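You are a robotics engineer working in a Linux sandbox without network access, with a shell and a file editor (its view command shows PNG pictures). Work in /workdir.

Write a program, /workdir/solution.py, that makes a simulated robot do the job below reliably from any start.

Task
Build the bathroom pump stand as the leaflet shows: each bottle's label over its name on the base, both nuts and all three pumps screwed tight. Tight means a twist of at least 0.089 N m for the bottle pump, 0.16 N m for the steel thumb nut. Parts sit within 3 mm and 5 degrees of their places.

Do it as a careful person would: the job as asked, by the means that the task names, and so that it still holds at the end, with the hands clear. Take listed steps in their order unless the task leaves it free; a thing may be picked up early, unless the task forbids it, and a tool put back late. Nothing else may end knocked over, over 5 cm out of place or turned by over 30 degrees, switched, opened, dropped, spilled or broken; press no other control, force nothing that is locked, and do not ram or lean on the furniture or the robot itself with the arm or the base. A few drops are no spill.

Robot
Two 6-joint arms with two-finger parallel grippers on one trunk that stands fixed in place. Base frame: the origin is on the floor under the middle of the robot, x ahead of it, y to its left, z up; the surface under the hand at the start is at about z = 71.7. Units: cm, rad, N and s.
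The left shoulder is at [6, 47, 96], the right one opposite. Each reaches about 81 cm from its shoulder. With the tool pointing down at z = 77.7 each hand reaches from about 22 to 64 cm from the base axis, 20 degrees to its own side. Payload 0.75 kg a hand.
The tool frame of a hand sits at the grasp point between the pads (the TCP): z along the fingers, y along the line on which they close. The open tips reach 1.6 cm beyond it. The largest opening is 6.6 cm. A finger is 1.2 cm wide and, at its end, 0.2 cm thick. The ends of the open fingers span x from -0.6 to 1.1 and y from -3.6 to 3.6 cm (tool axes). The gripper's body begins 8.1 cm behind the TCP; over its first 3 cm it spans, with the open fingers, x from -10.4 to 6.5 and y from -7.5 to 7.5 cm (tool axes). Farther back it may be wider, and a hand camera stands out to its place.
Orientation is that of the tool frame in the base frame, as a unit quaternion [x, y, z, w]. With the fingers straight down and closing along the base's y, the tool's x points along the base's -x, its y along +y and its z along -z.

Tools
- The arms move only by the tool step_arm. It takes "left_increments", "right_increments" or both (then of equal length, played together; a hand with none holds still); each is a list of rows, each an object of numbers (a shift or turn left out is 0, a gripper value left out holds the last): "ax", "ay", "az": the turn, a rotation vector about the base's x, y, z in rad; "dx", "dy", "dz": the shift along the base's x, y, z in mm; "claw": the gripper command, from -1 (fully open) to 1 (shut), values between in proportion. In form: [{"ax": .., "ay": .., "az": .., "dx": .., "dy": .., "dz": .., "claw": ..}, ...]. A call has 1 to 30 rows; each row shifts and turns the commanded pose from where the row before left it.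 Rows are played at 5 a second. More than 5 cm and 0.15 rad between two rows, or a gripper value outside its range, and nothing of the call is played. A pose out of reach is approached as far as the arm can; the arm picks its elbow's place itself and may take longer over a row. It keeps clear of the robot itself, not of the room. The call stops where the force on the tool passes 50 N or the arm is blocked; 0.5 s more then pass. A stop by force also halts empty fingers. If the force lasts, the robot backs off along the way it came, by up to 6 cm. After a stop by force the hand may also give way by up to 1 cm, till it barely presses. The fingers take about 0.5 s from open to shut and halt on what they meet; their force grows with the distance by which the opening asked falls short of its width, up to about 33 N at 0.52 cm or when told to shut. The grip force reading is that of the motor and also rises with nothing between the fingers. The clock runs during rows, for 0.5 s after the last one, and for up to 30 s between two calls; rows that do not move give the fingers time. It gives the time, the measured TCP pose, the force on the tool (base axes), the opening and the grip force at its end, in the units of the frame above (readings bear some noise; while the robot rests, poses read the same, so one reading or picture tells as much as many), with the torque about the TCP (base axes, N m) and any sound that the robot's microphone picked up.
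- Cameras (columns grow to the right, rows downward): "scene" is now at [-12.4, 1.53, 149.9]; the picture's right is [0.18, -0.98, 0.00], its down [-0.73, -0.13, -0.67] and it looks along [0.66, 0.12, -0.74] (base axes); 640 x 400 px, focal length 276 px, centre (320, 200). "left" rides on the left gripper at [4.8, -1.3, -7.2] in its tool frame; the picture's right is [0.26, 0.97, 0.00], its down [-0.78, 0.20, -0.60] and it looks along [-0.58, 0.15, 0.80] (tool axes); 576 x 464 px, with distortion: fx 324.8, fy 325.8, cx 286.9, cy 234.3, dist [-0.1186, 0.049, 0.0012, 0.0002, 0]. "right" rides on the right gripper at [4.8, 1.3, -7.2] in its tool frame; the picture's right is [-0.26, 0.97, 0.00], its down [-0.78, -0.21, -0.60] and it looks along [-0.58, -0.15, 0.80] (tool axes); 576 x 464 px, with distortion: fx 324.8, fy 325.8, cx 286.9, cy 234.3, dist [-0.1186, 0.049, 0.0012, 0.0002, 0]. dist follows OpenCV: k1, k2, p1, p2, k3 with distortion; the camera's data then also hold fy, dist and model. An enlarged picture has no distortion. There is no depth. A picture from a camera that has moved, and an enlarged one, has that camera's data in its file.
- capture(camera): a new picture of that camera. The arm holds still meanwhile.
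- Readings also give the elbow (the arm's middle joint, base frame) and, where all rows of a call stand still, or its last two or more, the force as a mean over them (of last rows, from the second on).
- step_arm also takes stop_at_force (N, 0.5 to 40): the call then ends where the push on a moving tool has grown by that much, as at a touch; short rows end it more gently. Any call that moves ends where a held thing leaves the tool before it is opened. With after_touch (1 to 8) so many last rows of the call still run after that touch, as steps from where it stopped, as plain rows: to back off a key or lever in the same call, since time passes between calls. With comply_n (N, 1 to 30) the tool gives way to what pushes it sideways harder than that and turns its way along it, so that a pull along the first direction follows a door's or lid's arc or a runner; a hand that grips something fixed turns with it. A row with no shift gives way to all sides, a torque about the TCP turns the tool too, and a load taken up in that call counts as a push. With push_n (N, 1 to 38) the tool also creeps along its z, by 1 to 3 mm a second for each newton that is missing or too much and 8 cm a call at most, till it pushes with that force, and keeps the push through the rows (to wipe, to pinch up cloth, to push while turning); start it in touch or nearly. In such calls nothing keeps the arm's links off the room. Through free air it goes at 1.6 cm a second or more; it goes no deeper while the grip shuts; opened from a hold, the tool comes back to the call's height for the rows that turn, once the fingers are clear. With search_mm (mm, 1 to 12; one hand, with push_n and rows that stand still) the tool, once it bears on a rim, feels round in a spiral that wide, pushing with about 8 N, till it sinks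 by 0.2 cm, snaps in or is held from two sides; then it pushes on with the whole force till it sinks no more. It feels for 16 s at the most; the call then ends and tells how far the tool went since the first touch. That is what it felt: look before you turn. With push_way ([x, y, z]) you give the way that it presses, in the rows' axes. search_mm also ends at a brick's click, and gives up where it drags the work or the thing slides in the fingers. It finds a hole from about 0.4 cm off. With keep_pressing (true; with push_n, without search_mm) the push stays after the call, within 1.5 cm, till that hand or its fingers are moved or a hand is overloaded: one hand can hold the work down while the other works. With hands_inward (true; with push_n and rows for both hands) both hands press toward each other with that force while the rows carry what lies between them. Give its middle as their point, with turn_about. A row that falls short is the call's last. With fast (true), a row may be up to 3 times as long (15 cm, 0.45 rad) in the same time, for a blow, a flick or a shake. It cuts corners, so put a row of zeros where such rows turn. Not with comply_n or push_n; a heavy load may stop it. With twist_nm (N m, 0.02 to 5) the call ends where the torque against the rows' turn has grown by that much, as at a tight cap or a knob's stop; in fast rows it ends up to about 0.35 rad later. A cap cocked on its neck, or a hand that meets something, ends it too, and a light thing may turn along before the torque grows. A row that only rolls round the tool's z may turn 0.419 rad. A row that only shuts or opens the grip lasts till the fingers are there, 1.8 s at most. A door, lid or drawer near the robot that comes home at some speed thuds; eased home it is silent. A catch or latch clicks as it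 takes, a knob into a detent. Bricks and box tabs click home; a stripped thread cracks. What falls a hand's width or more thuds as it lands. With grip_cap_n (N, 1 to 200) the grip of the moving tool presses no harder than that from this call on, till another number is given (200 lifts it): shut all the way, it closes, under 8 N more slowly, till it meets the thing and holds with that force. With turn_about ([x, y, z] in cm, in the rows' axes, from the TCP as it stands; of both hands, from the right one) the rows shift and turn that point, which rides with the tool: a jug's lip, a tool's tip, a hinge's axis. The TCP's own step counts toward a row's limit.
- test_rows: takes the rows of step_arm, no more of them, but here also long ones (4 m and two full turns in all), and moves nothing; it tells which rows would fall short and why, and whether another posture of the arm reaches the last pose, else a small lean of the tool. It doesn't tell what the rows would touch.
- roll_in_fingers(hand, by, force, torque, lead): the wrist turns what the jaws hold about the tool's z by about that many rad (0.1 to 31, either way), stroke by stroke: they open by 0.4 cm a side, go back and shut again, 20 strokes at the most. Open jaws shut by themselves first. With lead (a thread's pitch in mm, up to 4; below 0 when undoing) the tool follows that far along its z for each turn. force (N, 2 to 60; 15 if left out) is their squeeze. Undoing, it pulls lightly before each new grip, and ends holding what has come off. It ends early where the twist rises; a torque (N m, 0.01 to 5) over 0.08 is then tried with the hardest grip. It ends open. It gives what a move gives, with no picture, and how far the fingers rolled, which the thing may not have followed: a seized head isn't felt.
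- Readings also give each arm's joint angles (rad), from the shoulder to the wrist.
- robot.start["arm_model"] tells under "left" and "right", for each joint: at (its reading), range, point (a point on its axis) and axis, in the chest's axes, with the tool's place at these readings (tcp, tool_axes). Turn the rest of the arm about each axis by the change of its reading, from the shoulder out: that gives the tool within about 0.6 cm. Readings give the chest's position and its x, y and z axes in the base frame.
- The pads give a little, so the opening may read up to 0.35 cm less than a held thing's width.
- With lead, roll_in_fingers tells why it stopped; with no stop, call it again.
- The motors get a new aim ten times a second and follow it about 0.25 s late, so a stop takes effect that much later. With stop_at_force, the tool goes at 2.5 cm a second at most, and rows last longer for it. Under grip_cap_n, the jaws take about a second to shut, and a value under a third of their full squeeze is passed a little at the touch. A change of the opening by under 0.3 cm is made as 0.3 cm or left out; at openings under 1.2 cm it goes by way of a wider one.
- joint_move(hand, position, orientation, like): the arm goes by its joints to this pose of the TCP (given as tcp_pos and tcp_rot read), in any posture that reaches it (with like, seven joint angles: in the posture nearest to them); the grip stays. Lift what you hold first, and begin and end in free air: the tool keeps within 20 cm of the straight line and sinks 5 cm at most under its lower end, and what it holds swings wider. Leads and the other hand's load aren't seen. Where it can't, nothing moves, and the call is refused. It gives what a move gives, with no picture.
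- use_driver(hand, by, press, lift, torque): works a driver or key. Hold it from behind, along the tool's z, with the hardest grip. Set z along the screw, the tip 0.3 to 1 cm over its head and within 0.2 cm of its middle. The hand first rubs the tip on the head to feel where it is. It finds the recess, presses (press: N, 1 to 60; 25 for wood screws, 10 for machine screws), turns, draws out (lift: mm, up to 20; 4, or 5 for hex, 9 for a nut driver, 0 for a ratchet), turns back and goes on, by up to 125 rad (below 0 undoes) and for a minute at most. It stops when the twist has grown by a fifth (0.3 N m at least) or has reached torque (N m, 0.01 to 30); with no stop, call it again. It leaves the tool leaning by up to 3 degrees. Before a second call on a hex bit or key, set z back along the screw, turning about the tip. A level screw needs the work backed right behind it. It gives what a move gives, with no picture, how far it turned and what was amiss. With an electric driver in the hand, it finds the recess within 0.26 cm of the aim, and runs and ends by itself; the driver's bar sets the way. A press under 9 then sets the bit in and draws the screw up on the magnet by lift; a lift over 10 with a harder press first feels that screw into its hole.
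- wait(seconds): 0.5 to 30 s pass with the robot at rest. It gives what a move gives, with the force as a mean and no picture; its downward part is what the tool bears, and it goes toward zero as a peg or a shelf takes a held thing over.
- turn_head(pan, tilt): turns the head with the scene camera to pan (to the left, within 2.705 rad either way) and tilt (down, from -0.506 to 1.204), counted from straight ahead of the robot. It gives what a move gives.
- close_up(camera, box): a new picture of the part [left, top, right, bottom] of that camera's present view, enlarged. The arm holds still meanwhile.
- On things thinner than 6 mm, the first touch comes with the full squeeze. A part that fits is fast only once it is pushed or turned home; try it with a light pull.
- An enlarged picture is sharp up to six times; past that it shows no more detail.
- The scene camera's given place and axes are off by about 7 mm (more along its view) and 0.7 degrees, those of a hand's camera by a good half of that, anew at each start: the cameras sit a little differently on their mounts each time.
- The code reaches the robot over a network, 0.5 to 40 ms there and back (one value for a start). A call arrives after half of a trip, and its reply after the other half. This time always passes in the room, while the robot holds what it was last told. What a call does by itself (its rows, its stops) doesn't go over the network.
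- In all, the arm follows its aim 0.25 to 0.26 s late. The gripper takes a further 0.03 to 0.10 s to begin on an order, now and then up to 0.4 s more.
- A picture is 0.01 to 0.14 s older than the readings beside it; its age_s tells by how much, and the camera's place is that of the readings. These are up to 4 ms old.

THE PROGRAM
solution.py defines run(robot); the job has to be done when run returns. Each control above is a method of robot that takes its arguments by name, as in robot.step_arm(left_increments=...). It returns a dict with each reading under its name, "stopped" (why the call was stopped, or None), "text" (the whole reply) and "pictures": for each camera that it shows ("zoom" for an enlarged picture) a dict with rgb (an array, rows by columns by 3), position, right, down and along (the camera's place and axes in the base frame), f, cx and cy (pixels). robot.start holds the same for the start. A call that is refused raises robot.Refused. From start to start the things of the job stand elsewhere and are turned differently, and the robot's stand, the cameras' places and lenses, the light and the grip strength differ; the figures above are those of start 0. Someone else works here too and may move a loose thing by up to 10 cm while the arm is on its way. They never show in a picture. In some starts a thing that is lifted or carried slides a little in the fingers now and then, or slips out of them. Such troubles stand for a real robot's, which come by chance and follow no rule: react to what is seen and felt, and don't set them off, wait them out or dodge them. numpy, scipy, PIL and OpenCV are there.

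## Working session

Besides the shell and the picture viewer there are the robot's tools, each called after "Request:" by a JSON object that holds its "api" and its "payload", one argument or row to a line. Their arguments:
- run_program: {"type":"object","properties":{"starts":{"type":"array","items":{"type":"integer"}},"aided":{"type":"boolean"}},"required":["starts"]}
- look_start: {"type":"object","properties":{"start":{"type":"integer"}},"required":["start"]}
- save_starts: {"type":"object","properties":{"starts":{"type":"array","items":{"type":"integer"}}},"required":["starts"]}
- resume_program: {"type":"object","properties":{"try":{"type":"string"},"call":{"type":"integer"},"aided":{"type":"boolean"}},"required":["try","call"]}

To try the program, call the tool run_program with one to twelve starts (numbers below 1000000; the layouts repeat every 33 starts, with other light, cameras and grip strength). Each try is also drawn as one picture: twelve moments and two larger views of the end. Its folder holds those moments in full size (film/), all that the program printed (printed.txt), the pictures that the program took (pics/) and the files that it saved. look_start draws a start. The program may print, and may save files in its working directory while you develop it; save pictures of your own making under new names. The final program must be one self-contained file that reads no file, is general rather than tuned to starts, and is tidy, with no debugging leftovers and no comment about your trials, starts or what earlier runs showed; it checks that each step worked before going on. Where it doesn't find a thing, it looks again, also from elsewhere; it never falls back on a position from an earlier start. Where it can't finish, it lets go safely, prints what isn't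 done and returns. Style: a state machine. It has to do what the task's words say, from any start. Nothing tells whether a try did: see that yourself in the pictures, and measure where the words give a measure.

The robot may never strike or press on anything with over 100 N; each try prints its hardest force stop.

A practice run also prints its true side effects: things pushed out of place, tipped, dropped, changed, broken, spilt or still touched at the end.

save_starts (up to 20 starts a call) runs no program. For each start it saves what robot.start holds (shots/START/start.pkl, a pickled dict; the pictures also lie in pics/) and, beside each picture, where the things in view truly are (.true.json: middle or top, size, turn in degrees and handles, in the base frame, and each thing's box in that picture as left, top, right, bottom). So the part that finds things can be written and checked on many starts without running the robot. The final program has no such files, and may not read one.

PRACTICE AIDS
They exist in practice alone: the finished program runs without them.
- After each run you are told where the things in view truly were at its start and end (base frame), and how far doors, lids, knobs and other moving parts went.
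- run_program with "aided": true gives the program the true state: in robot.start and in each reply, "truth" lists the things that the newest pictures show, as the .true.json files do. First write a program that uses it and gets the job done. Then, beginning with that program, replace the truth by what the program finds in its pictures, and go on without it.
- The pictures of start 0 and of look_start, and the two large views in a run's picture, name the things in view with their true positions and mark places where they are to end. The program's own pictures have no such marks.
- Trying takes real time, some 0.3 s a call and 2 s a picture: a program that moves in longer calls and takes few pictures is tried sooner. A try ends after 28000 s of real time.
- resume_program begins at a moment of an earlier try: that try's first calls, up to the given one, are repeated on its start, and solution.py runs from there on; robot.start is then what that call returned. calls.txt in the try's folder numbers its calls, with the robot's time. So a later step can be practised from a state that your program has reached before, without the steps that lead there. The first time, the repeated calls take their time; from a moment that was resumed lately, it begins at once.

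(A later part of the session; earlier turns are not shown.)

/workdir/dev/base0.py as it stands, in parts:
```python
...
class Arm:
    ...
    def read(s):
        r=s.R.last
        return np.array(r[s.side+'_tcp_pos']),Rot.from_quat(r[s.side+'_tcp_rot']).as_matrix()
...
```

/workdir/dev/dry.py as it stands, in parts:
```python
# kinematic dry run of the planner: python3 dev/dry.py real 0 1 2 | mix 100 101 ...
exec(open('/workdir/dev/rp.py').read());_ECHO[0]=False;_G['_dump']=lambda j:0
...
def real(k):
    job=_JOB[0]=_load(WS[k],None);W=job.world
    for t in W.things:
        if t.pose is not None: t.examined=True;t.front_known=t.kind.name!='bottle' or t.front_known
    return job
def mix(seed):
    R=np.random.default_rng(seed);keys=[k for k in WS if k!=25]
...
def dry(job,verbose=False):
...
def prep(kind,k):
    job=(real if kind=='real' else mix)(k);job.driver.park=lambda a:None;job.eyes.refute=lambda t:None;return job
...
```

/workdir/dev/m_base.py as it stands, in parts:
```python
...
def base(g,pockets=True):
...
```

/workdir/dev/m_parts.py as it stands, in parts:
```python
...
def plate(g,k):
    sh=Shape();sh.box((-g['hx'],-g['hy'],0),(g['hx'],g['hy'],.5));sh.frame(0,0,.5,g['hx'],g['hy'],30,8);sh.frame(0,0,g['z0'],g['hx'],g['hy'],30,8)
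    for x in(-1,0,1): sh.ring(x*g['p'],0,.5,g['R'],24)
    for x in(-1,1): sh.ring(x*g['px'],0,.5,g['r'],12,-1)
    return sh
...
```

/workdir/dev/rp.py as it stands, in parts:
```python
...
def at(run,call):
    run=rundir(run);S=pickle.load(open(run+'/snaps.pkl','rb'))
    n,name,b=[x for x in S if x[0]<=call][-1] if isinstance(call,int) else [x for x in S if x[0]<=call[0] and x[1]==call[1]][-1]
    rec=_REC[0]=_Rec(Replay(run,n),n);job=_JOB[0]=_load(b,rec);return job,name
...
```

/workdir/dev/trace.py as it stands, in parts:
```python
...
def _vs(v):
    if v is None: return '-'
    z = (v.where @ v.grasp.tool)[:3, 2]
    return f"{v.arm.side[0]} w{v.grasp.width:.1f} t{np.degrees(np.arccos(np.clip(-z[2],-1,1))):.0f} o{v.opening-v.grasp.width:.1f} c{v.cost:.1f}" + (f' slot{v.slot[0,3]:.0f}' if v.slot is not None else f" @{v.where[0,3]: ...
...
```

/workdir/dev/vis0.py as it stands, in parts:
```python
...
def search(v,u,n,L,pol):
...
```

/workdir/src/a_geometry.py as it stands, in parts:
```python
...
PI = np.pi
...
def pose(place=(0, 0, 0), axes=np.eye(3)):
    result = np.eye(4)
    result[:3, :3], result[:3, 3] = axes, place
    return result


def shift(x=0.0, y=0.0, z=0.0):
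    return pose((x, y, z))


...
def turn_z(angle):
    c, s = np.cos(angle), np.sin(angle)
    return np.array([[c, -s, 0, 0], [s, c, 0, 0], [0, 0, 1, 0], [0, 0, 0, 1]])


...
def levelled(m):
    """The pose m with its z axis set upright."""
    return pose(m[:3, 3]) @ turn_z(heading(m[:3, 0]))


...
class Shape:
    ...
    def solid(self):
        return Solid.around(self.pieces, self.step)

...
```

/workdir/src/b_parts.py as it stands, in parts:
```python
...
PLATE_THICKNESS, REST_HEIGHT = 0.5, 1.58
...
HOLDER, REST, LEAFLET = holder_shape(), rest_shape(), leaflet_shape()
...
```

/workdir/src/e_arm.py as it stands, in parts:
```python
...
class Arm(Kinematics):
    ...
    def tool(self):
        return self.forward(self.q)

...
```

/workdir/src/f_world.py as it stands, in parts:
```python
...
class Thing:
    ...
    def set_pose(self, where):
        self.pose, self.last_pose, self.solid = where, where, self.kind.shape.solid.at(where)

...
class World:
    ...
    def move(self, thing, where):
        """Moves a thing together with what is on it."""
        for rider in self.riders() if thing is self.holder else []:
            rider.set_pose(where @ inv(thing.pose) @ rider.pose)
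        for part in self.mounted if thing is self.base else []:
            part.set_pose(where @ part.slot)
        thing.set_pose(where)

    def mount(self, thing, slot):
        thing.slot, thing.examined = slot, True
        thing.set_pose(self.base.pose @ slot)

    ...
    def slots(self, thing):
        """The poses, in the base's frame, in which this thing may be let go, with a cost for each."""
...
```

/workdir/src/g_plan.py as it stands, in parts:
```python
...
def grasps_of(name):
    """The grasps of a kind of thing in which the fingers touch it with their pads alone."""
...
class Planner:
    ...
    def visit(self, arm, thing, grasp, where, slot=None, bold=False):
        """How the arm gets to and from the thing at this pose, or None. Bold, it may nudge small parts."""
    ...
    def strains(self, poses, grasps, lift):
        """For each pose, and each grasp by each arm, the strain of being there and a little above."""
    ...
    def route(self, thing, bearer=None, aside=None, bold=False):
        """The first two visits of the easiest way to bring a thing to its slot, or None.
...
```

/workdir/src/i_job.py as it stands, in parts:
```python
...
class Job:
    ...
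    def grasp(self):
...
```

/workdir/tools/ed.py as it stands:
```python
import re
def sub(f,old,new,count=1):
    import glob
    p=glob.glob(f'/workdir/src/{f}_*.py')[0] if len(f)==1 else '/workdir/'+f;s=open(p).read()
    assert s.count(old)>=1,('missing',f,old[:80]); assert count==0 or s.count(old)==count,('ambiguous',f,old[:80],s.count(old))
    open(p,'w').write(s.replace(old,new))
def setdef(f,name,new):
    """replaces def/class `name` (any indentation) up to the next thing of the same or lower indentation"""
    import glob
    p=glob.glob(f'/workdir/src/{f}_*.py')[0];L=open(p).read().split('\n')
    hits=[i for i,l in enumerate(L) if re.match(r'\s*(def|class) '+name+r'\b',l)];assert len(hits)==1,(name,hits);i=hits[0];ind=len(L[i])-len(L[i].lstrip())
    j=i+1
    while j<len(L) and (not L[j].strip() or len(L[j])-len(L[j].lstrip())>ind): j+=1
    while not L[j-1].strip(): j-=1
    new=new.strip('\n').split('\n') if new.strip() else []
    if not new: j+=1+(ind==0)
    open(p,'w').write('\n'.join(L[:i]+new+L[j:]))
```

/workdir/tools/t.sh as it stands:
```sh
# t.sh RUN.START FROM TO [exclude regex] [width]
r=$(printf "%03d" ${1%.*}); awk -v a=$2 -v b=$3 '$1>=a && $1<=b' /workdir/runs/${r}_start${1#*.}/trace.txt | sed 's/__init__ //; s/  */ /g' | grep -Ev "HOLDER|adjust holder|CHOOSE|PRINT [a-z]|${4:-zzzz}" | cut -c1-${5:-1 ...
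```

```bash
cd /workdir && sed -n 1,330p src/h_eyes.py
```

```text
class Driver:
    """Moves the arms along planned ways, one at a time while the other is parked."""

    PADS, LEEWAY = shift(PAD_X / 2, 0, 1), np.array([0.04, 0.04, 0.11, 0.025, 0.025, 0.025])

    def __init__(self, rig, planner):
        self.rig, self.planner = rig, planner

    @staticmethod
    def pass_through(arm, tool, offsets):
        """Goes straight from one shift of this tool pose to the next."""
        corners, path = [arm.tool] + [pose(offset) @ tool for offset in offsets], []
        for a, b in zip(corners, corners[1:]):
            path += path[-1:] + arm.line(a, b, np.clip(norm(b[:3, 3] - a[:3, 3]) / 4, 0.6, 1.8))
        arm.follow(path)

    def withdraw(self, arm):
        """Draws the hand out to free air; where no way is known, lifts it with the joints that have play."""
        way = self.planner.escape(arm)
        if way:
            self.pass_through(arm, arm.tool, way)
        else:
            slope = arm.jacobian(arm.q) * np.c_[[1, 1, 1, 15, 15, 15]]
            stiffness = np.diag(np.where(arm.slack(arm.q)[:6] < 0.1, 1e4, 10))
            arm.follow(arm.sweep(arm.q, arm.q + 4 * np.linalg.solve(slope.T @ slope + stiffness, slope[2]), 1.0))

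    def get_clear(self, arm):
        obstacles = self.planner.world.solids(arm.load and arm.load.thing)
        if self.planner.room(arm, arm.q, arm.opening, obstacles, load=arm.load) < 0.6 * FREE:
            self.withdraw(arm)

    def park(self, arm):
        if np.abs(arm.q - PARK).max() > 0.2:
            self._travel(arm, PARK)

    def travel(self, arm, q):
        for other in self.rig.arms:
            if other is not arm:
                self.park(other)
        self._travel(arm, q)

    def _travel(self, arm, q):
        self.get_clear(arm)
        postures = q is not None and (self.planner.travel(arm, q) or self.planner.travel(arm, q, 1.8))
        if not postures:
            raise Mishap("the arm finds no free way")
        arm.glide(postures)

    def reach(self, arm, tool, way):
        """Leads the open hand in along its way, to this tool pose."""
        near = unit(way[0]) * min(2.5, norm(way[0]))
        if norm(way[0]) > 3.5:
            self.pass_through(arm, tool, [near])
        arm.steer(self.PADS, pose(near) @ tool @ self.PADS, self.LEEWAY * (1, 1, 3, 1, 1, 1), 0.18, 3)
        arm.follow(arm.line(arm.tool, pose(0.04 * near) @ tool, 0.7), free=False)
        short = norm(arm.tool[:3, 3] - tool[:3, 3])
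        arm.take_stock()
        if short > 0.6:
            arm.follow(arm.line(arm.tool, nudged(arm.tool, 0.6 / short * difference(tool, arm.tool)), 0.3), free=False)
            if norm(arm.tool[:3, 3] - tool[:3, 3]) > short - 0.2:
                raise Mishap("the fingers have met something")
        misses = (arm.steer(self.PADS, tool @ self.PADS, k * self.LEEWAY, k * 0.1, 4) for k in (1, 1.6))
        if all(norm(miss[:3]) > 0.27 for miss in misses):
            raise Mishap("the fingers don't get to their place")


# ---------------------------------------------------------------------------------------------
# Looking for things and at them
# ---------------------------------------------------------------------------------------------

def warmth(colours):
    """How much more red than blue these colours are."""
    colours = np.asarray(colours)
    return np.median((colours[:, 0] - colours[:, 2]) / (colours[:, 0] + colours[:, 2] + 10))


def lettering(view, face, others):
    """How strongly a bottle's face shows lines of print, or None if the view doesn't show it well."""
    x, z = np.meshgrid(np.linspace(-1.55, 1.55, 40), np.linspace(8.0, 3.6, 56))
    points = put(face, np.stack([x, np.full_like(x, -BOTTLE_HALF), z], -1))
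    if unit(points[28, 20] - view.eye) @ face[:3, 1] < 0.3 or not view.shows(points[::5, ::13].reshape(-1, 3), others).all():
        return None
    light = cv2.blur(np.log(view.sample(view.project(points)).sum(2) + 30), (7, 1))
    return np.sqrt(np.mean(cv2.morphologyEx(light, cv2.MORPH_BLACKHAT, np.ones((11, 1))) ** 2))


def pump_likeness(where, view, others):
    """A pump's collar and head are dark, and its tube isn't."""
    def darkness(places, least):
        points = np.array([put(where, (0, 0, z)) + aside * across for z, aside in places])
        seen = view.look_up(points + unit(view.eye - points), others, view.dark)
        return np.sum(seen) / max(len(seen), least)

    across = unit(np.cross(where[:3, 2], view.eye - where[:3, 3]))
    collar = list(itertools.product((0.35, 0.8, 1.25), (-1.15, -0.6, 0, 0.6, 1.15)))
    head, tube = list(itertools.product((3.65, 4.0), (-0.65, 0, 0.65))), [(z, 0) for z in (-1.5, -2, -4, -6, -8)]
    return 0.5 * min(0, darkness(collar + head, 14) - 0.7) - 0.3 * darkness(tube, 1)


def nut_likeness(where, view, others):
    """The upper end of a nut that stands is plain, with a darker hole."""
    if abs(where[2, 2]) < 0.9:
        return 0.04
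    z, radii = (NUT_TOP, (0.6, 0.9)) if where[2, 2] > 0 else (0, (0.5, 0.6))
    end, hole = (np.log(np.reshape(view.look_up(put(where, points), others), (-1, 3)).sum(1) + 30) for points in
                 (np.vstack([disc_corners(0, 0, z, radius) for radius in radii]), disc_corners(0, 0, z, 0.1, 4)))
    if len(end) < 4:
        return -0.25
    depth = np.median(end) - hole.mean() if len(hole) else 0.3
    return 0.3 * np.mean(np.abs(end - np.median(end)) < 0.12) + 0.25 * np.clip(depth, 0, 0.8) - 0.34


def fallen_nuts(shape, rests, charts, count):
    """Candidates for a nut that has fallen over, sought finely wherever something is like a nut."""
    spots = [where[:2, 3] for score, where in candidates(shape, [EYE], charts, count) if score > 0.7]
    return [found for spot in spots for found in
            candidates(shape, rests, [FineChart(c.view, (spot - 2.5, spot + 2.5), c.table, c.solids) for c in charts], 2)]


def merit(kind, fit, views, others):
    """A fit's quality, with what the shades of a small part add to it or take from it."""
    likeness = {"pump": pump_likeness, "nut": nut_likeness}.get(kind.name)
    return fit.quality + (max(likeness(fit.pose, view, others) for view in views) if likeness else 0)


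def spout_evidence(where, view, others):
    """How much a view speaks for, or against, the straight edges of a pump's spout at this pose."""
    axis = put(where, spaced((0, -1.2, SPOUT_Z), (0, -2.7, SPOUT_Z), 0.1))
    across = np.cross(where[:3, 1], unit(view.eye - axis[0]))
    tip = put(where, (0, 0.35 - SPOUT_END, SPOUT_Z)) + np.outer(np.linspace(-0.2, 0.2, 5), unit(across))
    total, others = 0, others + [PUMP_BODY.solid.at(where)]
    for line, outward, weight in ((axis, unit(across), 1), (axis, -unit(across), 1), (tip, -where[:3, 1], 0.5)):
        shown = view.shows(line + 0.4 * outward, others)
        if shown.sum() > 2:
            strip = np.log(view.sample(view.project(line[shown, None] + np.outer(np.arange(0.2, 0.57, 0.04), outward))) + 20)
            rise = strip[:, 2:] - strip[:, :-2]
            sharpness = norm(rise.mean(0), axis=1).max() / (norm(rise.std(0), axis=1).mean() + 0.03)
            total += weight * shown.mean() * norm(across) * (sharpness - 1.5) / (sharpness + 0.75)
    return total


def spout_turn(where, views, others, trust=0.0):
    """The pump's pose turned about its axis to where the views show the spout; trust speaks for no turn."""
    return where @ turn_z(max(np.arange(-52, 53) * 0.06, key=lambda angle: trust * np.exp(-30 * angle ** 2)
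                              + sum(spout_evidence(where @ turn_z(angle), view, others) for view in views)))


class Eyes:
    """Takes pictures, and keeps the world up to date with what they show."""

    def __init__(self, rig, world, driver):
        self.rig, self.world, self.driver, self.planner = rig, world, driver, driver.planner
        self.lenses = rig.robot.start["pictures"]
        self.scene_reading, self.scene_error = camera_pose(self.lenses["scene"]), EYE
        self.overview, self.refuted, self.stand_seen, self.drift = None, [], None, None

    def turn_head(self, tilt):
        self.rig.call("turn_head", pan=0.0, tilt=tilt)
        self.scene_reading = camera_pose(self.rig.call("capture", camera="scene")["pictures"]["scene"])

    def _enlarge(self, name, middle, share):
        size = np.array(self.lenses[name]["rgb"].shape[1::-1])
        low = np.clip(middle - share * size / 2, 0, (1 - share) * size)
        box = np.r_[low, np.minimum(low + share * size, size)].tolist()
        return self.rig.call("close_up", camera=name, box=box)["pictures"]["zoom"]

    def _picture(self, name, camera, points, margin):
        """A picture that shows these points as large as is of use."""
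        whole = View(self.lenses[name], camera)
        pixels, scale = np.clip(whole.project(points), 0, whole.size), whole.f / norm(points.mean(0) - whole.eye)
        share = ((np.ptp(pixels, axis=0) + 2 * margin * scale) / whole.size).max()
        return self._enlarge(name, (pixels.min(0) + pixels.max(0)) / 2, min(1.0, max(share, scale / 45, 1 / 6)))

    def _arms(self):
        """The arms' solids, which hide things from the scene camera."""
        return [solid for arm in self.rig.arms for solid in
                arm.parts(arm.q, arm.opening) + [FOREARM_SOLID.at(arm.frames(arm.q)[0] @ turn_y(0.2))]]

    def hand(self, arm, points, margin=2.5):
        camera = arm.camera(arm.q)
        return View(self._picture(arm.side, camera, points, margin), camera, arm.parts(arm.q, arm.opening)[:1])

    def scene(self, points, margin=2.5):
        camera = self.scene_reading @ self.scene_error
        return View(self._picture("scene", camera, points, margin), camera, self._arms())

    def survey(self):
        """One fine picture of the whole table, put together from enlarged parts."""
        whole = View(self.lenses["scene"], self.scene_reading @ self.scene_error)
        pixels = whole.project(box_corners((*ZONE[0], self.world.table), (*ZONE[1], self.world.table + 14)))
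        low, high = np.clip([pixels.min(0), pixels.max(0)], 0, whole.size)
        share = whole.f / 900
        tile = share * whole.size
        columns, rows = (spaced([a + t / 2], [b - t / 2], 0.85 * t)[:, 0] for a, b, t in zip(low, high, tile))
        parts = [self._enlarge("scene", np.array([x, y]), share) for y in rows for x in columns]
        self.overview = View(stitch(parts), whole.camera, self._arms())
        return self.overview

    def look_at(self, points, distance, others, wish, arms=None, margin=2.5, room=3.0):
        """Brings a hand's camera to where it sees these points; gives its view, or None."""
        for arm in arms or sorted(self.rig.arms, key=lambda a: norm(a.shoulder - points.mean(0))):
            q = self.planner.viewpoint(arm, points, distance, others, wish, room)
            if q is not None:
                self.driver.travel(arm, q)
                return self.hand(arm, points, margin)
        return None

    def _search(self, thing, rests, views, zone, count=8, demand=1.0):
        """Fits the thing wherever the views suggest it; gives the credible poses, the best first."""
        kind, world = thing.kind, self.world
        shape, members = world.stand() if thing is world.base else (kind.sketch, [thing])
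        others = world.solids(*members, *(world.mounted if thing is world.base else []))
        rivals = [t for t in world.things if t.solid and t not in members and t.slot is None
                  and {t.kind.name, kind.name} != {"nut", "pump"}]
        twins, found = [t for t in rivals if t.kind is kind and thing in world.pumps], []
        blocks = [t.solid for t in rivals] + ([world.rest] if world.rest and thing in world.nuts else [])
        charts = [Chart(view, zone, world.table, others) for view in views]
        fits = [(score, Fit(shape, where, views, kind.spread(where), 0.5, others))
                for pattern in ([shape] if thing is world.base else kind.patterns)
                for score, where in (fallen_nuts if rests is NUT_FALLEN else candidates)(pattern, rests, charts, count)]
        for rank, (score, fit) in enumerate(sorted(fits, key=lambda pair: -pair[0] - pair[1].quality)):
            if (rank < 4 or thing in world.nuts) and fit.quality > 0.2:
                fit = refitted(fit, shape, views, kind.spread(fit.pose), others)
            shown = fit.count / max(1, sum(len(shape.outline(fit.pose, view.camera)[0]) for view in views))
            solid, worth = shape.solid.at(fit.pose), merit(kind, fit, views, others)
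            if (worth > demand * kind.quality + 0.2 * max(0, 0.7 - shown) and shown > 0.3
                    and not any(solid.clashes(block) for block in blocks)
                    and not any(solid.hides(t.solid.cores, views[0].eye).mean() > 0.45 for t in twins)
                    and self._is_new(thing, fit.pose, self.refuted)):
                found.append((score + worth, fit.pose))
        return [where for _, where in sorted(found, key=lambda pair: -pair[0])]

    def _is_new(self, thing, where, refuted=()):
        """Tells whether a pose is neither that of a like thing nor one that has been refuted, twice if it is large."""
        def count(places):
            return sum(kind is thing.kind and norm((where - other)[:3, 2:]) < 1.5 for kind, other in places)

        world = self.world
        taken = [(t.kind, t.pose) for t in world.parts if t.solid and t is not thing]
        if world.plate.solid:
            taken += [(KINDS["nut"], world.plate.pose @ shift(x, 0, -0.9)) for x in world.pockets]
        return not count(taken) and count(refuted) < (1 if thing in world.nuts + world.pumps else 2)

    def refute(self, thing):
        """Loses a thing, and for a while doesn't take anything in that place for it."""
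        self.refuted.append((thing.kind, thing.pose))
        thing.lose()

    def _adopt(self, thing, where):
        """Takes a newly found pose; what looks alike from both sides keeps about its last heading."""
        if thing.last_pose is not None and thing.kind.name in ("base", "holder"):
            where = max((where, where @ turn_z(PI)), key=lambda m: np.sum(m[:3, :3] * thing.last_pose[:3, :3]))
        sunk = self.world.table - 0.1 - thing.kind.sketch.solid.at(where).low[2]
        thing.set_pose(shift(z=max(sunk, 0)) @ where if thing in self.world.nuts + self.world.pumps else where)
        if thing is self.world.base:
            self.stand_seen = levelled(where)
            self.world.move(thing, self.stand_seen)
        if thing is self.world.plate and abs(where[2, 3] - self.world.table - REST_HEIGHT) < 0.7:
            self.world.rest = REST.solid.at(where @ shift(z=-REST_HEIGHT))

    def find(self, view, things, zone=ZONE):
        """Searches a view for those of these things that are lost; at last a weak likeness does for large ones."""
        small = [t for t in self.world.pumps + self.world.nuts if t in things]
        large = [t for t in things if t not in small]
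        fallen = [t for t in things if t.moves or np.mean(t.unexplored) < 0.7]
        for group, demand, sought in ((0, 1, large), (1, 1, large), (0, 0.8, large), (0, 1, small), (1, 1, small),
                                      (2, 1, fallen)):
            failed, lost = set(), [t for t in sought if t.pose is None and group < len(t.kind.rests)]
            while any(t.kind not in failed for t in lost):
                thing = next(t for t in lost if t.kind not in failed)
                found = self._search(thing, thing.kind.rests[group], [view], zone, demand=demand)
                lost.remove(thing)
                if found:
                    self._adopt(thing, found[0])
                    failed.clear()
                else:
                    failed.add(thing.kind)
                    lost.append(thing)

    def _find_on_stand(self):
        """Looks in the free slots for each lost part that has been handled."""
        world = self.world
        lost = [t for t in world.parts if t.pose is None and t.moves]
        views = lost and [self.scene(FINISHED_STAND.at(world.base.pose).points, 1.5)]
        for thing in lost:
            for slot in {round(slot[0, 3]): slot for slot in world.slots(thing)[0][::-1]}.values():
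                seen = self._fit_mounted(thing, world.base.pose @ slot, views)
                if seen is None and thing.twisted > 2 * PI:
                    seen = world.base.pose @ slot
                if seen is not None and self._is_new(thing, seen, self.refuted):
                    thing.set_pose(seen)
                    break

    def review(self):
        """Looks over the table: drops what is no longer there, finds what is lost, notes where it is bare."""
        world, view = self.world, self.survey()
        if world.base.solid and not self._track_stand(view):
            world.base.lose()
        self.find(view, [world.base])
        held = [arm.load.thing for arm in self.rig.arms if arm.load]
        for thing in [t for t in [world.holder, world.leaflet] + world.loose if t.solid and t not in held]:
            shape = thing.kind.sketch
            fit = Fit(shape, thing.pose, [view], (0.4, 0.4, 0.1, 0.02, 0.02, 0.03), 0.7, world.solids(thing))
            if fit.count > 0.5 * len(shape.outline(thing.pose, view.camera)[0]):
                if fit.quality < 0.6 * thing.kind.quality or norm(difference(fit.pose, thing.pose)) > 1.0:
                    thing.lose()
        if world.base.solid:
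            self._find_on_stand()
        self.find(view, world.things)
        points = world.grid + UP * world.table
        shown = view.shows(points, world.solids())
        world.unseen = np.where(world.shrunk(view.shows(points + UP, world.solids())).ravel(), 0.05, 1.0)
        if world.base.solid:
            tints = view.look_up(points[shown]) + 1
            tints /= tints.sum(1, keepdims=True)
            near = norm(points[shown] - world.base.pose[:3, 3], axis=1).argsort()[:250]
            world.bare[shown] |= norm(tints - np.median(tints[near], 0), axis=1) < 0.025

    def explore(self, thing):
        """Looks with a hand's camera where a lost thing is most likely to be hidden."""
        world = self.world
        points, solids = world.grid + UP * (world.table + 1), world.solids()
        outside = np.min([solid.distance(points) for solid in solids], 0) > 0.3
        in_reach = np.min([norm(points - arm.shoulder, axis=1) for arm in self.rig.arms], 0) < 76
        weight = world.unseen * thing.unexplored * outside * in_reach
        anchor = world.holder.last_pose if thing.last_pose is None and thing in world.pumps else thing.last_pose
        if anchor is not None:
            weight *= 0.1 + np.exp(-norm(points - anchor[:3, 3], axis=1) / 12)
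```

```bash
cd /workdir && sed -n 331,650p src/h_eyes.py
```

```text
        heaps = cv2.GaussianBlur(weight.reshape(world.grid_shape), (0, 0), 2.5).ravel()
        middle = points[(heaps * weight ** 0.2).argmax()]
        apart = norm(points - middle, axis=1)
        wanted = (apart < 9) & (weight > 0.3 * weight[apart < 9].max())
        thing.unexplored = thing.unexplored * np.where(wanted, 0.4, 1)
        view = self.look_at(points[wanted], 33, solids, lambda toward, _: 2 * (1 - toward[..., 2]), margin=12)
        if view:
            self.find(view, world.things, (middle[:2] - 20, middle[:2] + 20))
            for lost in [t for t in world.things if t.pose is None]:
                lost.unexplored = lost.unexplored * np.where(view.shows(points, solids, 40) & (apart < 16), 0.15, 1)

    def _locate(self, thing, views):
        """Finds the exact pose of a thing that is near where it was thought; tells whether it is there."""
        kind, others, on_stand = thing.kind, self.world.solids(thing), self.world.on_stand(thing.pose)
        seen = self._fit_mounted(thing, thing.pose, views) if on_stand else None
        if seen is not None:
            thing.set_pose(seen)
            return True
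        fits = [Fit(kind.sketch, thing.pose, views, LOOSE if on_stand else kind.spread(thing.pose), 0.8, others)]
        if kind.name == "nut":
            fits.append(Fit(NUT, fits[0].pose @ NUT_FLIPPED, views, kind.spread(thing.pose), 0.8, others))
        for rests in kind.rests:
            if max(min(fit.quality, merit(kind, fit, views, others)) for fit in fits) > max(kind.quality + 0.12, 0.75):
                break
            found = self._search(thing, rests, views[:2], (thing.pose[:2, 3] - 6, thing.pose[:2, 3] + 6), 4, 0.85)
            found.sort(key=lambda where: norm(where[:3, 3] - thing.pose[:3, 3]) // 2.5)
            fits += [Fit(kind.sketch, where, views, kind.spread(where), 0.3, others) for where in found[:1]]
        fit = max(fits, key=lambda f: merit(kind, f, views, others))
        singly = (merit(kind, Fit(kind.sketch, fit.pose, [view], UPRIGHT, 0.4, others), [view], others) for view in views)
        there = merit(kind, fit, views, others) > 0.85 * kind.quality or min(singly) > kind.quality
        if not there or not self._is_new(thing, fit.pose):
            return False
        if kind.name == "pump":
            fit = Fit(PUMP, spout_turn(fit.pose, views, others), views, LOOSE, 0.2, others)
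        self._adopt(thing, fit.pose)
        return True

    def _read_label(self, bottle, views):
        """Turns the bottle's pose to its label; gives the faces that are still in question."""
        faces, others = [bottle.pose @ turn for turn in turned(EYE, 2 * PI, PI / 2)], self.world.solids(bottle)
        band = np.vstack([put(face, [(x, -BOTTLE_HALF, z) for x in (-1.2, 0, 1.2) for z in (9.3, 10.2)]) for face in faces])
        colours = [colour for view in views for colour in view.look_up(band, self.world.solids())]
        bottle.warmth = warmth(colours) if colours else bottle.warmth
        readings = [[mark for mark in (lettering(view, face, others) for view in views) if mark is not None] for face in faces]
        marks = np.array([np.mean(reading) if reading else np.nan for reading in readings])
        open_faces = [face for face, mark in zip(faces, marks) if not mark < 0.025]
        if np.nan_to_num(marks).max() > 0.045 or not np.isnan(marks).any():
            open_faces = [faces[np.nanargmax(marks)]]
        bottle.set_pose(open_faces[0])
        bottle.front_known = len(open_faces) == 1
        if bottle.front_known:
            fits = [Fit(bottle.shape, bottle.pose @ turn_z(yaw), views, bottle.kind.spread(bottle.pose), 0.3, others)
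                    for yaw in (0, -0.08, 0.08)]
            bottle.set_pose(max(fits, key=lambda fit: fit.quality).pose)
        return [] if bottle.front_known else open_faces

    def examine(self, thing):
        """Looks at a thing closely from two or more sides, and loses it if it isn't there."""
        world, views = self.world, []
        faces = [thing.pose @ turn for turn in turned(EYE, 2 * PI, PI / 2)] if thing in world.bottles else []

        def wish(toward, _):
            cost = 1.5 * np.abs(toward[..., 2] - 0.85)
            for earlier in views:
                apart = norm(toward - unit(earlier.eye - thing.solid.points.mean(0)), axis=-1)
                cost = cost + 7 * np.clip(1 - apart / 0.7, 0, 1)
            return cost - sum(1.5 * (toward @ face[:3, 1] < -0.4) for face in faces)

        while len(views) < (5 if faces else 2):
            points = thing.solid.points[::len(thing.solid.points) // 40]
            view = self.look_at(points, thing.kind.distance, world.solids(thing), wish)
            views += [view] if view else []
            if (len(views) > 1 or not view) and not self._locate(thing, views or [self.scene(points)]):
                self.refute(thing)
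                return
            if len(views) > 1 and thing in world.bottles:
                faces = self._read_label(thing, views)
            if not view:
                break
        thing.examined, thing.unexplored = True, 1.0
        if world.holder.solid and thing is not world.holder:
            self.adjust(world.holder, views, (0.4, 0.4, 0.2, 0.003, 0.003, 0.02), 60)
        for view in views[:2]:
            self.find(view, world.nuts + world.pumps, (thing.solid.low[:2] - 6, thing.solid.high[:2] + 6))

    def adjust(self, thing, views, spread, least=15):
        """Corrects a thing's pose a little; tells False if it should show in these views and doesn't."""
        fit = Fit(thing.shape, thing.pose, views, spread, 0.5, self.world.solids(thing))
        if fit.count >= least and fit.quality > 0.8 * thing.kind.quality:
            self._adopt(thing, fit.pose)
            return True
        return fit.count < least

    def _track_stand(self, view):
        """Follows the stand in a view of the scene camera; tells False if it should show and doesn't."""
        shape, members = self.world.stand()
        others, last = self.world.solids(*members), shift(z=self.world.table - self.stand_seen[2, 3]) @ self.stand_seen

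        def fitted(guess):
            return Fit(shape, guess, [view], (1, 1, 0.003, 1e-4, 1e-4, 0.08), 0.6, others)

        fit = fitted(last)
        if fit.count < 90:
            return True
        if fit.quality < 0.66:
            guesses = [last @ shift(x, y) for x, y in ((0.7, 0), (-0.7, 0), (0, 0.7), (0, -0.7))]
            if fit.quality < 0.5:
                chart = Chart(view, (last[:2, 3] - 7, last[:2, 3] + 7), self.world.table)
                rests = turned(pose(axes=last[:3, :3]) @ turn_z(-0.42), 0.87, 0.03)
                guesses += [where for _, where in candidates(shape, rests, [chart], 4)]
            fit = max([fit] + [fitted(guess) for guess in guesses], key=lambda f: f.quality + 0.03 * (f is fit))
        if fit.quality > 0.38:
            self._adopt(self.world.base, fit.pose)
        return fit.quality > 0.38

    def stand_stays(self, since):
        """Tells whether the scene camera still sees the stand at a pose in which it saw it before."""
        found = self._track_stand(self.scene(FINISHED_STAND.at(self.world.base.pose).points, 0.5))
        return found and norm(difference(self.stand_seen, since) * (1, 1, 1, 0, 0, POST_X)) < 0.35

    def see_stand(self, arm, spot):
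        """Finds where the stand is for this arm, above all at this spot; gives both cameras' views."""
        world, load = self.world, arm.load and arm.load.thing
        if load:
            world.move(load, arm.tool @ inv(arm.load.grasp.tool))
        if not (self.drift and self.drift.holds_for(arm)):
            self.drift = Drift(arm)
        points = FINISHED_STAND.at(world.base.pose).points
        far, near = self.scene(np.vstack([points, load.solid.points]) if load else points, 0.5), self.hand(arm, points, 20)
        if not self._track_stand(far):
            raise Mishap("the stand isn't where it was")
        seen, (shape, members) = self.stand_seen, world.stand()
        fit = Fit(shape, nudged(seen, self.drift.nudge), [near], (0.15, 0.15, 0.05, 0.002, 0.002, 0.006), 0.45,
                  world.solids(*members), spot)
        if fit.count > 15 and fit.quality > 0.5:
            self.drift.add(seen, fit, difference(fit.pose, seen), spot, (0.04, 0.04, 0.08, 0.01, 0.01, 0.004))
        if load:
            fit = self._fit_swing(arm, far, seen @ inv(nudged(seen, self.drift.nudge)), (0.2, 0.2, 0.04))
            if fit:
                self.drift.add(seen, fit, difference(load.pose, fit.pose), spot, (0.05, 0.05, 0.08, 0.03, 0.03, 0.004))
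        world.move(world.base, nudged(seen, self.drift.nudge))
        far.camera = world.base.pose @ inv(seen) @ far.camera
        return [near, far]

    def _fit_mounted(self, thing, guess, views):
        """The pose of a part that should be on the stand, or None if it isn't there."""
        others, spread = self.world.solids(thing), (0.15, 0.15, 0.3, 0.03, 0.03, 0.08)
        foot = shift(z=self.world.table - guess[2, 3]) @ levelled(guess)
        if thing in self.world.nuts:
            starts = [guess] + [foot @ shift(z=NUT_SEAT + rise) for rise in (0, NUT_TRAVEL / 2, NUT_TRAVEL)]
            fits = [Fit(NUT, start, views, spread, 0.4, others) for start in starts]
            guess = starts[np.argmax([f.quality + 0.08 * (f is fits[0]) for f in fits])]
        if thing in self.world.pumps:
            starts = [guess] + [foot @ shift(z=PUMP_SEAT + rise) for rise in (0, PUMP_TRAVEL)]
            starts += [foot @ turn @ shift(0, -0.2, SEAT + BOTTLE_TOP + 0.1) @ turn_x(0.12) @ turn.T
                       for turn in turned(EYE, 2 * PI, PI / 4)]
            fits = [Fit(PUMP_BODY, start, views, (*spread[:5], 0.001), 0.4, others) for start in starts]
            guess = spout_turn(max(fits, key=lambda f: f.quality + 0.05 * (f is fits[0])).pose, views, others, 0.6)
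        fit = Fit(thing.kind.shape, guess, views, spread, 0.3 if thing in self.world.pumps else 0.4, others)
        if fit.quality < thing.kind.quality and thing.kind.name in ASKEW:
            chart = Chart(views[-1], (guess[:2, 3] - 1.8, guess[:2, 3] + 1.8), self.world.table, others)
            upright = levelled(pose((0, 0, guess[2, 3] - self.world.table), guess[:3, :3]))
            starts = [found for local in ASKEW[thing.kind.name]
                      for found in candidates(thing.kind.patterns[0], [upright @ local], [chart], 1)]
            for _, start in sorted(starts, key=lambda pair: -pair[0])[:10]:
                other = Fit(thing.kind.shape, start, views, (0.5, 0.5, 0.1, 0.1, 0.1, 0.1), 0.5, others)
                fit = other if other.quality > max(fit.quality + 0.08, 0.9 * thing.kind.quality) else fit
        return fit.pose if fit.quality > 0.75 * thing.kind.quality else None

    def see_mounted(self, arm, thing):
        local = inv(self.world.base.pose) @ thing.pose
        views = self.see_stand(arm, thing.pose)
        return self._fit_mounted(thing, self.world.base.pose @ local, views)

    def misplaced(self):
        """The mounted parts that the scene camera doesn't find in their places."""
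        views = [self.scene(FINISHED_STAND.at(self.world.base.pose).points, 0.5)]
        seen = {thing: self._fit_mounted(thing, thing.pose, views) for thing in self.world.mounted}
        return [thing for thing, where in seen.items() if where is None or self.world.slot_at(thing, where) is None]

    def see_load(self, arm):
        """Finds how the thing in the hand sits in the fingers."""
        (thing, grasp, *_), tool = arm.load, arm.tool
        if not arm.holds:
            raise Mishap(f"the {thing.name} has left the fingers")
        self.world.move(thing, tool @ inv(grasp.tool))
        kind, others, pads = thing.kind, self.world.solids(thing), tool @ Driver.PADS
        view, best = self.hand(arm, thing.solid.points, 1.0), None

        def fitted(guess):
            return Fit(thing.shape, guess, [view], (0.3, 0.1, 0.3, 0.02, 0.06, 0.03), 0.5, others, pads)

        for slip, tilt in ((0, 0), (0.7, 0), (0, 0.15), (0, -0.15), (0.5, 0.3), (0.5, -0.3), (0, 0.5), (0, -0.5)):
            fit = fitted(shift(z=-slip) @ pads @ turn_y(tilt) @ inv(pads) @ thing.pose)
            if best is None or fit.quality > max(best.quality + 0.12, 0.9 * kind.quality):
                best = fit
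            if best.quality > kind.quality:
                break
        if kind.name == "bottle" and grasp.width < 3:
            best = max([best] + [fitted(best.pose @ turn_z(yaw)) for yaw in (-0.1, 0.1)],
                       key=lambda f: (f.quality - 0.5 + 0.03 * (f is best)) * f.count)
        if best.quality < 0.55 * kind.quality:
            raise Mishap(f"the {thing.name} sits oddly in the fingers")
        self._set_load(arm, best.pose)
        if thing in self.world.pumps:
            self._fit_swing(arm, self.scene(thing.solid.points), EYE, (0.4, 0.4, 0.3))

    def _set_load(self, arm, where):
        self.world.move(arm.load.thing, where)
        arm.load = arm.load._replace(grasp=arm.load.grasp._replace(tool=inv(where) @ arm.tool))

    def _fit_swing(self, arm, view, error, spread):
        """Fits the load in a view with this error, and notes how a long one has swung in the fingers; or None."""
        thing, pads = arm.load.thing, error @ arm.tool @ Driver.PADS
        long = thing in self.world.bottles + self.world.pumps
        pivot = pose(pads[:3, 3]) @ turn_z(heading(pads[:3, 1]))
        spread += (0.05, 0.012, 0.012) if long else (0.008, 0.008, 0.01)
        fits = [Fit(thing.shape, pivot @ turn_x(swing) @ inv(pivot) @ error @ thing.pose, [view], spread, 0.5,
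                    self.world.solids(thing), pivot) for swing in ((0, -0.05, 0.05) if long else (0,))]
        fit = max(fits, key=lambda f: f.quality + 0.04 * (f is fits[0]))
        if fit.count < (35 if long else 15) or fit.quality < 0.56:
            return None
        if long:
            swing, pads = difference(fit.pose, error @ thing.pose) * (0, 0, 0, 1, 1, 0), arm.tool @ Driver.PADS
            self._set_load(arm, nudged(pads, swing) @ inv(pads) @ thing.pose)
        return fit

    def _fit_base(self, view, guess=None):
        """Fits the base, near a guess or anywhere, in a view whose camera may be centimetres off; or None."""
        zone, rests, starts = ZONE, self.world.base.kind.rests[0], []
        if guess is not None:
            zone, starts = (guess[:2, 3] - 9, guess[:2, 3] + 9), [guess]
            rests = turned(pose(axes=guess[:3, :3]) @ turn_z(-0.21), 0.45, 0.03)
        for _, where in candidates(BASE, rests, [Chart(view, zone, self.world.table)], 3):
            starts += [pose(nearer * unit(view.eye - where[:3, 3])) @ where for nearer in (0, -2.2, 2.2)]
        fits = [Fit(BASE, start, [view], (3, 3, 3, 0.15, 0.15, 0.15), 1.1) for start in starts]
        return max((fit for fit in fits if fit.quality > 0.5), key=lambda fit: fit.quality, default=None)

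    def first_survey(self):
        """Finds the large things, on a table that is as high as the scene camera shows the base."""
        world, view = self.world, self.survey()
        for thing in world.things:
            thing.lose()
        fit = self._fit_base(view)
        if fit:
            world.table = fit.pose[2, 3]
            self._adopt(world.base, fit.pose)
        self.find(view, [world.leaflet, world.holder, world.base, world.plate] + world.bottles)

    def calibrate(self):
        """Finds the errors of arms and cameras from sights of the base; tells whether they agree."""
        world = self.world
        for arm in self.rig.arms:
            arm.set_errors(np.zeros(len(ERROR_SPREAD)))
        calibration, views = Calibration(self.rig.arms, levelled(world.base.pose)), []
        points, others = world.base.solid.points[::25], world.solids(world.base)

        def from_afar():
            view = self.scene(points, 3.5)
            view.screens += others
            return self._fit_base(view, world.base.pose)

        before = from_afar()
        for arm in self.rig.arms if before else []:
            postures = []

            def wish(toward, joints):
                apart = [norm((joints - q) * (1.5, 1, 1, 1.2, 1, 0.5), axis=-1) for q in postures]
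                return 6 * np.clip(0.68 - toward[..., 2], 0, 1) - 4 * np.min(apart + [0 * joints[..., 0] + 1.3], 0)

            while len(postures) < 12 and sum(sight[0] is arm for sight in calibration.sights) < 8:
                view = self.look_at(points, 36, others, wish, [arm], 5, 6)
                if not view:
                    return False
                postures.append(arm.q)
                fit = self._fit_base(view, calibration.base)
                if fit and fit.quality > 0.55:
                    calibration.sights.append(calibration.sight(arm, arm.reading, view, fit))
                    views.append((view, fit.pose))
                    calibration.update()
            self.driver.park(arm)
        after = len(views) >= 12 and np.median(norm(calibration.misfits(), axis=1)) < 4 and from_afar()
        sight = unit(world.base.pose[:3, 3] - self.overview.eye)
        if not after or norm(np.cross(sight, difference(after.pose, before.pose)[:3])) > 0.3:
            return False
        self._correct_scene(after, calibration.base)
        for thing in world.things:
            thing.lose()
        world.table, world.rest = calibration.base[2, 3], None
        self.stand_seen = calibration.base @ self._read_base(views)
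        world.base.set_pose(self.stand_seen)
        return True

    def _correct_scene(self, fit, truth):
        """Corrects the scene camera's pose so that what it saw as this fit lies at its true pose."""
        camera = self.scene_reading @ self.scene_error
        slope = lever(camera, pose(fit.pose[:3, 3]))
        weight = 0.1 * slope.T @ fit.information
        prior = np.diag(1 / np.square([0.7, 0.7, 0.9, 0.012, 0.012, 0.012]))
        change = np.linalg.solve(weight @ slope + prior, weight @ difference(truth, fit.pose))
        self.scene_error = inv(self.scene_reading) @ nudged(camera, change)

    def _read_base(self, views):
        """Reads the coloured names, which lie in the pockets' back halves; gives the turn to the base's front."""
        def tint(x, y):
            strip = spaced((x - 1.7, y, POCKET_FLOOR + 0.05), (x + 1.7, y, POCKET_FLOOR + 0.05), 0.3)
            return warmth([colour for view, where in views
                           for colour in view.look_up(put(where, strip), [BASE.solid.at(where)])] or [np.ones(3)])

        places = np.array([-POCKET_PITCH, 0, POCKET_PITCH])
        tints = {side: [tint(side * x, side * 1.5) for x in places] for side in (1, -1)}
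        side = max(tints, key=lambda key: np.ptp(tints[key]))
        self.world.pockets = list(places[np.argsort(tints[side])])
        return turn_z(0 if side == 1 else PI)
```

```bash
cd /workdir && cat > /tmp/e.py <<'E'
exec(open('/workdir/tools/ed.py').read())
setdef('h','_adopt','''
    def _adopt(self, thing, where):
        """Takes a newly found pose. Nothing sinks into what bears it, and no end changes places with its like."""
        world = self.world
        if thing.last_pose is not None and thing in (world.base, world.holder):
            where = max((where, where @ turn_z(PI)), key=lambda m: np.sum(m[:3, :3] * thing.last_pose[:3, :3]))
        if thing in world.nuts + world.pumps:
            where = shift(z=max(world.table - 0.1 - thing.kind.sketch.solid.at(where).low[2], 0)) @ where
        if thing is world.plate and abs(where[2, 3] - world.table - REST_HEIGHT) < 0.6:
            where = shift(z=max(world.table + REST_HEIGHT - 0.1 - where[2, 3], 0)) @ where
            world.rest = REST.solid.at(where @ shift(z=-REST_HEIGHT))
        if thing is world.base:
            where = self.stand_seen = levelled(where)
            world.move(thing, where)
        thing.set_pose(where)
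''')
sub('dev/dry.py',"    return job\ndef mix","    job.eyes._adopt(W.plate,levelled(W.plate.pose))\n    return job\ndef mix")
E
python3 /tmp/e.py; export OMP_NUM_THREADS=1 OPENBLAS_NUM_THREADS=1; cat > /tmp/a.py <<'E'
exec(open('/workdir/dev/dry.py').read())
for k in (27,8):
  job=prep('real',k);W=job.world;P=job.planner
  for b in W.bottles: W.mount(b,W.slots(b)[0][0])
  r=P.route(W.plate);print(r and (_vs(r[0]),_vs(r[1]),r[0].grasp.tool[:3,3],r[0].grasp.cost))
  G=grasps_of('plate');H=list(itertools.product(P.arms,G));a=P.strains([W.plate.pose],G,.8)[0];b=P.strains([W.base.pose@s for s in W.slots(W.plate)[0]],G,4.2).min(0)
  for k in (a+b).argsort()[:6]: print(H[k][0].side,H[k][1].tool[:3,3],round(H[k][1].cost,1),a[k].round(1),b[k].round(1),bool(P.visit(H[k][0],W.plate,H[k][1],W.plate.pose)))
E
python3 /tmp/a.py;  python3 dev/dry.py real 27
```

```text
None
left [6.06 0.21 1.04] 5.9 6.8 6.1 False
left [8.85 0.21 1.02] 9.9 10.5 10.0 False
left [9.06 0.21 1.04] 10.1 10.7 10.5 False
left [11.15  0.19  0.96] 13.2 14.0 13.3 False
left [11.35  0.21  1.02] 13.4 13.8 13.5 False
left [11.56  0.21  1.04] 13.6 14.1 14.1 False
('l w4.8 t15 o1.8 c0.9 @52,-3', 'l w4.8 t15 o1.8 c0.2 slot0', array([11.45,  0.  ,  1.4 ]), np.float64(10.30943951023932))
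right [-4.1   0.    0.83] 1.8 2.1 2.4 False
right [-6.48  0.    1.3 ] 3.0 3.3 3.1 True
right [-7.    0.    0.83] 3.0 3.3 3.2 False
left [7.   0.   0.83] 3.0 4.0 3.2 True
left [ 6.48 -0.    1.3 ] 3.0 4.0 3.3 True
right [-3.97  0.06  0.69] 3.4 3.7 3.7 False
27 ok plate-end short0.9 lean14 lean22  moves 1111111122 10s
```

```bash
cd /workdir && export OMP_NUM_THREADS=1 OPENBLAS_NUM_THREADS=1; mkdir -p /tmp/dry; (nohup python3 dev/dry.py mix $(seq 100 159) > /tmp/dry/a.txt 2>&1 &); grep -E "see_stand|screw|LIFT|GRIP|RELEASE|SEAT" runs/045_start22/trace.txt | awk '/see_stand/{match($0,/y-?[0-9.]+/);y=substr($0,RSTART+1,RLENGTH-1); if ((y-last)^2>2) print prev "\n   " substr($0,1,60); last=y; next} {prev=substr($0,1,90)}' | head -50; python3 tools/tq.py 45 22
```

```text
 108    147 SEAT conditioner
    110    147  see_stand (34.29,3.24,72.20 y84.5 t0.0)  drift[
 108    147 SEAT conditioner
    114    148   fit<see_stand>  q0.65 n139 d[0.02 0.00 0.01|-0
 108    147 SEAT conditioner
    114    148  see_stand (34.30,3.24,72.20 y84.5 t0.0)  drift[
 108    147 SEAT conditioner
    124    157   fit<see_stand>  q0.66 n131 d[0.01 -0.01 0.03|-
 108    147 SEAT conditioner
    124    157  see_stand (34.38,3.15,72.21 y84.3 t0.0)  drift[
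 127    161 RELEASE conditioner
    132    165   fit<see_stand>  q0.69 n192 d[-0.01 0.00 0.01|-
 127    161 RELEASE conditioner
    132    165  see_stand (34.47,3.07,72.21 y84.2 t0.0)  drift[
 151    182 SEAT shampoo
    153    182   fit<see_stand>  q0.86 n111 d[0.10 0.02 0.06|0.
 151    182 SEAT shampoo
    153    182  see_stand (34.56,3.10,72.21 y84.2 t0.0)  drift[
 151    182 SEAT shampoo
    157    184   fit<see_stand>  q0.75 n216 d[-0.09 -0.01 0.02|
 151    182 SEAT shampoo
    157    184  see_stand (34.50,3.08,72.23 y84.2 t0.0)  drift[
 161    189 RELEASE shampoo
    166    193   fit<see_stand>  q0.83 n309 d[-0.01 -0.01 -0.03
 161    189 RELEASE shampoo
    166    193  see_stand (34.46,3.10,72.22 y84.0 t0.0)  drift[
 184    209 SEAT body
    186    209   fit<see_stand>  q0.72 n143 d[0.01 -0.01 -0.01|
 184    209 SEAT body
    186    209  see_stand (34.41,3.08,72.20 y84.1 t0.0)  drift[
 184    209 SEAT body
    190    212   fit<see_stand>  q0.82 n254 d[-0.01 -0.01 0.02|
 184    209 SEAT body
    190    212  see_stand (34.41,3.07,72.20 y84.0 t0.0)  drift[
 184    209 SEAT body
    197    218   fit<see_stand>  q0.80 n269 d[-0.01 -0.03 0.03|
 184    209 SEAT body
    197    218  see_stand (34.53,2.93,72.20 y83.6 t0.0)  drift[
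 202    224 RELEASE body
    207    227   fit<see_stand>  q0.68 n318 d[0.00 0.00 0.01|-0
 202    224 RELEASE body
    207    227  see_stand (34.55,2.93,72.20 y83.5 t0.0)  drift[
 232    249 SEAT plate
    234    249   fit<see_stand>  q0.76 n111 d[-0.00 0.03 -0.01|
 232    249 SEAT plate
    234    249  see_stand (34.57,3.02,72.22 y83.5 t0.0)  drift[
 232    249 SEAT plate
    238    250   fit<see_stand>  q0.81 n129 d[0.01 -0.01 -0.00|
 232    249 SEAT plate
    238    250  see_stand (34.59,3.03,72.23 y83.5 t0.0)  drift[
22 413 nut0 38.2 T grip32.9 i0.10 basenan slipnan | -0 2 4 26 28 24 18 15 24
22 583 nut1 38.4 T grip32.9 i0.12 basenan slipnan | -1 -3 7 16 27 22 21 28 29
22 747 pump0 12.8 T grip19.7 i0.12 basenan slipnan | -3 5 2 10 4 13 10 23 20
22 912 pump1 12.7 T grip19.2 i0.12 basenan slipnan | 0 0 0 -1 3 13 12 24 24
22 1089 pump2 12.8 T grip19.1 i0.10 basenan slipnan | 21 21
```

```bash
cd /workdir && cat > tools/turns.py <<'E'
# where the stand turned or moved: python3 tools/turns.py RUN [deg]
import sys,re,glob
for d in sorted(glob.glob('/workdir/runs/%03d_start*'%int(sys.argv[1]))):
    last=None;prev=''
    for l in open(d+'/trace.txt'):
        m=re.search(r' see_stand \(([-\d.]+),([-\d.]+),[-\d.]+ y([-\d.]+)',l)
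        if m:
            p=[float(x) for x in m.groups()]
            if last and abs((p[2]-last[2]+180)%360-180)>float(sys.argv[2]): print(d.split('start')[1],l[:5],f'{p[0]-last[0]:.1f} {p[1]-last[1]:.1f} {p[2]-last[2]:.1f}deg',state,prev)
            last=p;prev=''
        elif ' screw ' in l: prev=l[13:60].strip()
        elif l[12:14].isupper(): state=l[12:].strip()
E
for r in 43 44 45; do python3 tools/turns.py $r 3; done; sh tools/t.sh 45.22 395 420 'fit<' 100
```

```text
33  391  0.7 -0.3 -3.4deg TURN nut0 screw 4.42 True total 38.0 tight True idle 0.11
33  728  -0.0 0.1 -4.6deg TURN pump0 screw 2.50 True total 12.7 tight True idle 0.09
33  884  1.1 -0.5 -9.3deg TURN pump2 screw 0.20 True total 12.8 tight True idle 0.09
74  402  -2.5 0.7 -13.1deg TURN nut0 screw 4.55 True total 38.2 tight True idle 0.13
22  588  -2.4 0.7 -11.8deg TURN nut1 screw 4.15 True total 38.4 tight True idle 0.12
22  752  0.0 0.0 -7.8deg TURN pump0 screw 2.88 True total 12.8 tight True idle 0.12
22  917  0.3 -0.1 -5.3deg TURN pump1 screw 2.91 True total 12.7 tight True idle 0.12
22 1094  -1.4 0.8 -15.0deg TURN pump2 screw 0.27 True total 12.8 tight True idle 0.10
 395 406 twist 0.20 torque 0.08 z84.83 
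 396 407 twist 0.20 torque 0.05 z84.83 
 397 408 twist 0.20 torque 0.12 z84.82 
 398 409 twist 0.20 torque 0.08 z84.80 
 399 409 twist 0.20 torque 0.09 z84.80 
 400 410 twist 0.20 torque 0.10 z84.81 
 401 411 twist 0.20 torque 0.12 z84.80 
 402 412 twist 0.20 torque 0.09 z84.80 
 403 412 twist 0.20 torque 0.09 z84.80 
 404 413 twist 0.20 torque 0.12 z84.80 
 405 414 twist 0.20 torque 0.10 z84.79 
 406 415 twist 0.20 torque 0.12 z84.80 
 407 415 twist 0.20 torque 0.15 z84.78 
 408 416 twist 0.20 torque 0.36 z84.79 
 409 417 twist 0.07 torque 0.38 z84.79 
 410 418 twist 0.07 torque 0.34 z84.79 
 411 418 twist 0.07 torque 0.29 z84.77 
 412 419 twist 0.07 torque 0.25 z84.78 
 413 420 twist 0.07 torque 0.35 z84.79 
 413 420 screw 5.15 True total 38.2 tight True idle 0.105 
 418 423 see_stand (34.96,2.37,72.20 y81.5 t0.0) drift[ 0.04 -0.01 0. ] 0.01 
 418 423 fit_mounted nut0 (-11.60,0.00,12.44 y-25.8 t0.2) 
 418 423 REVIEW nut0
```

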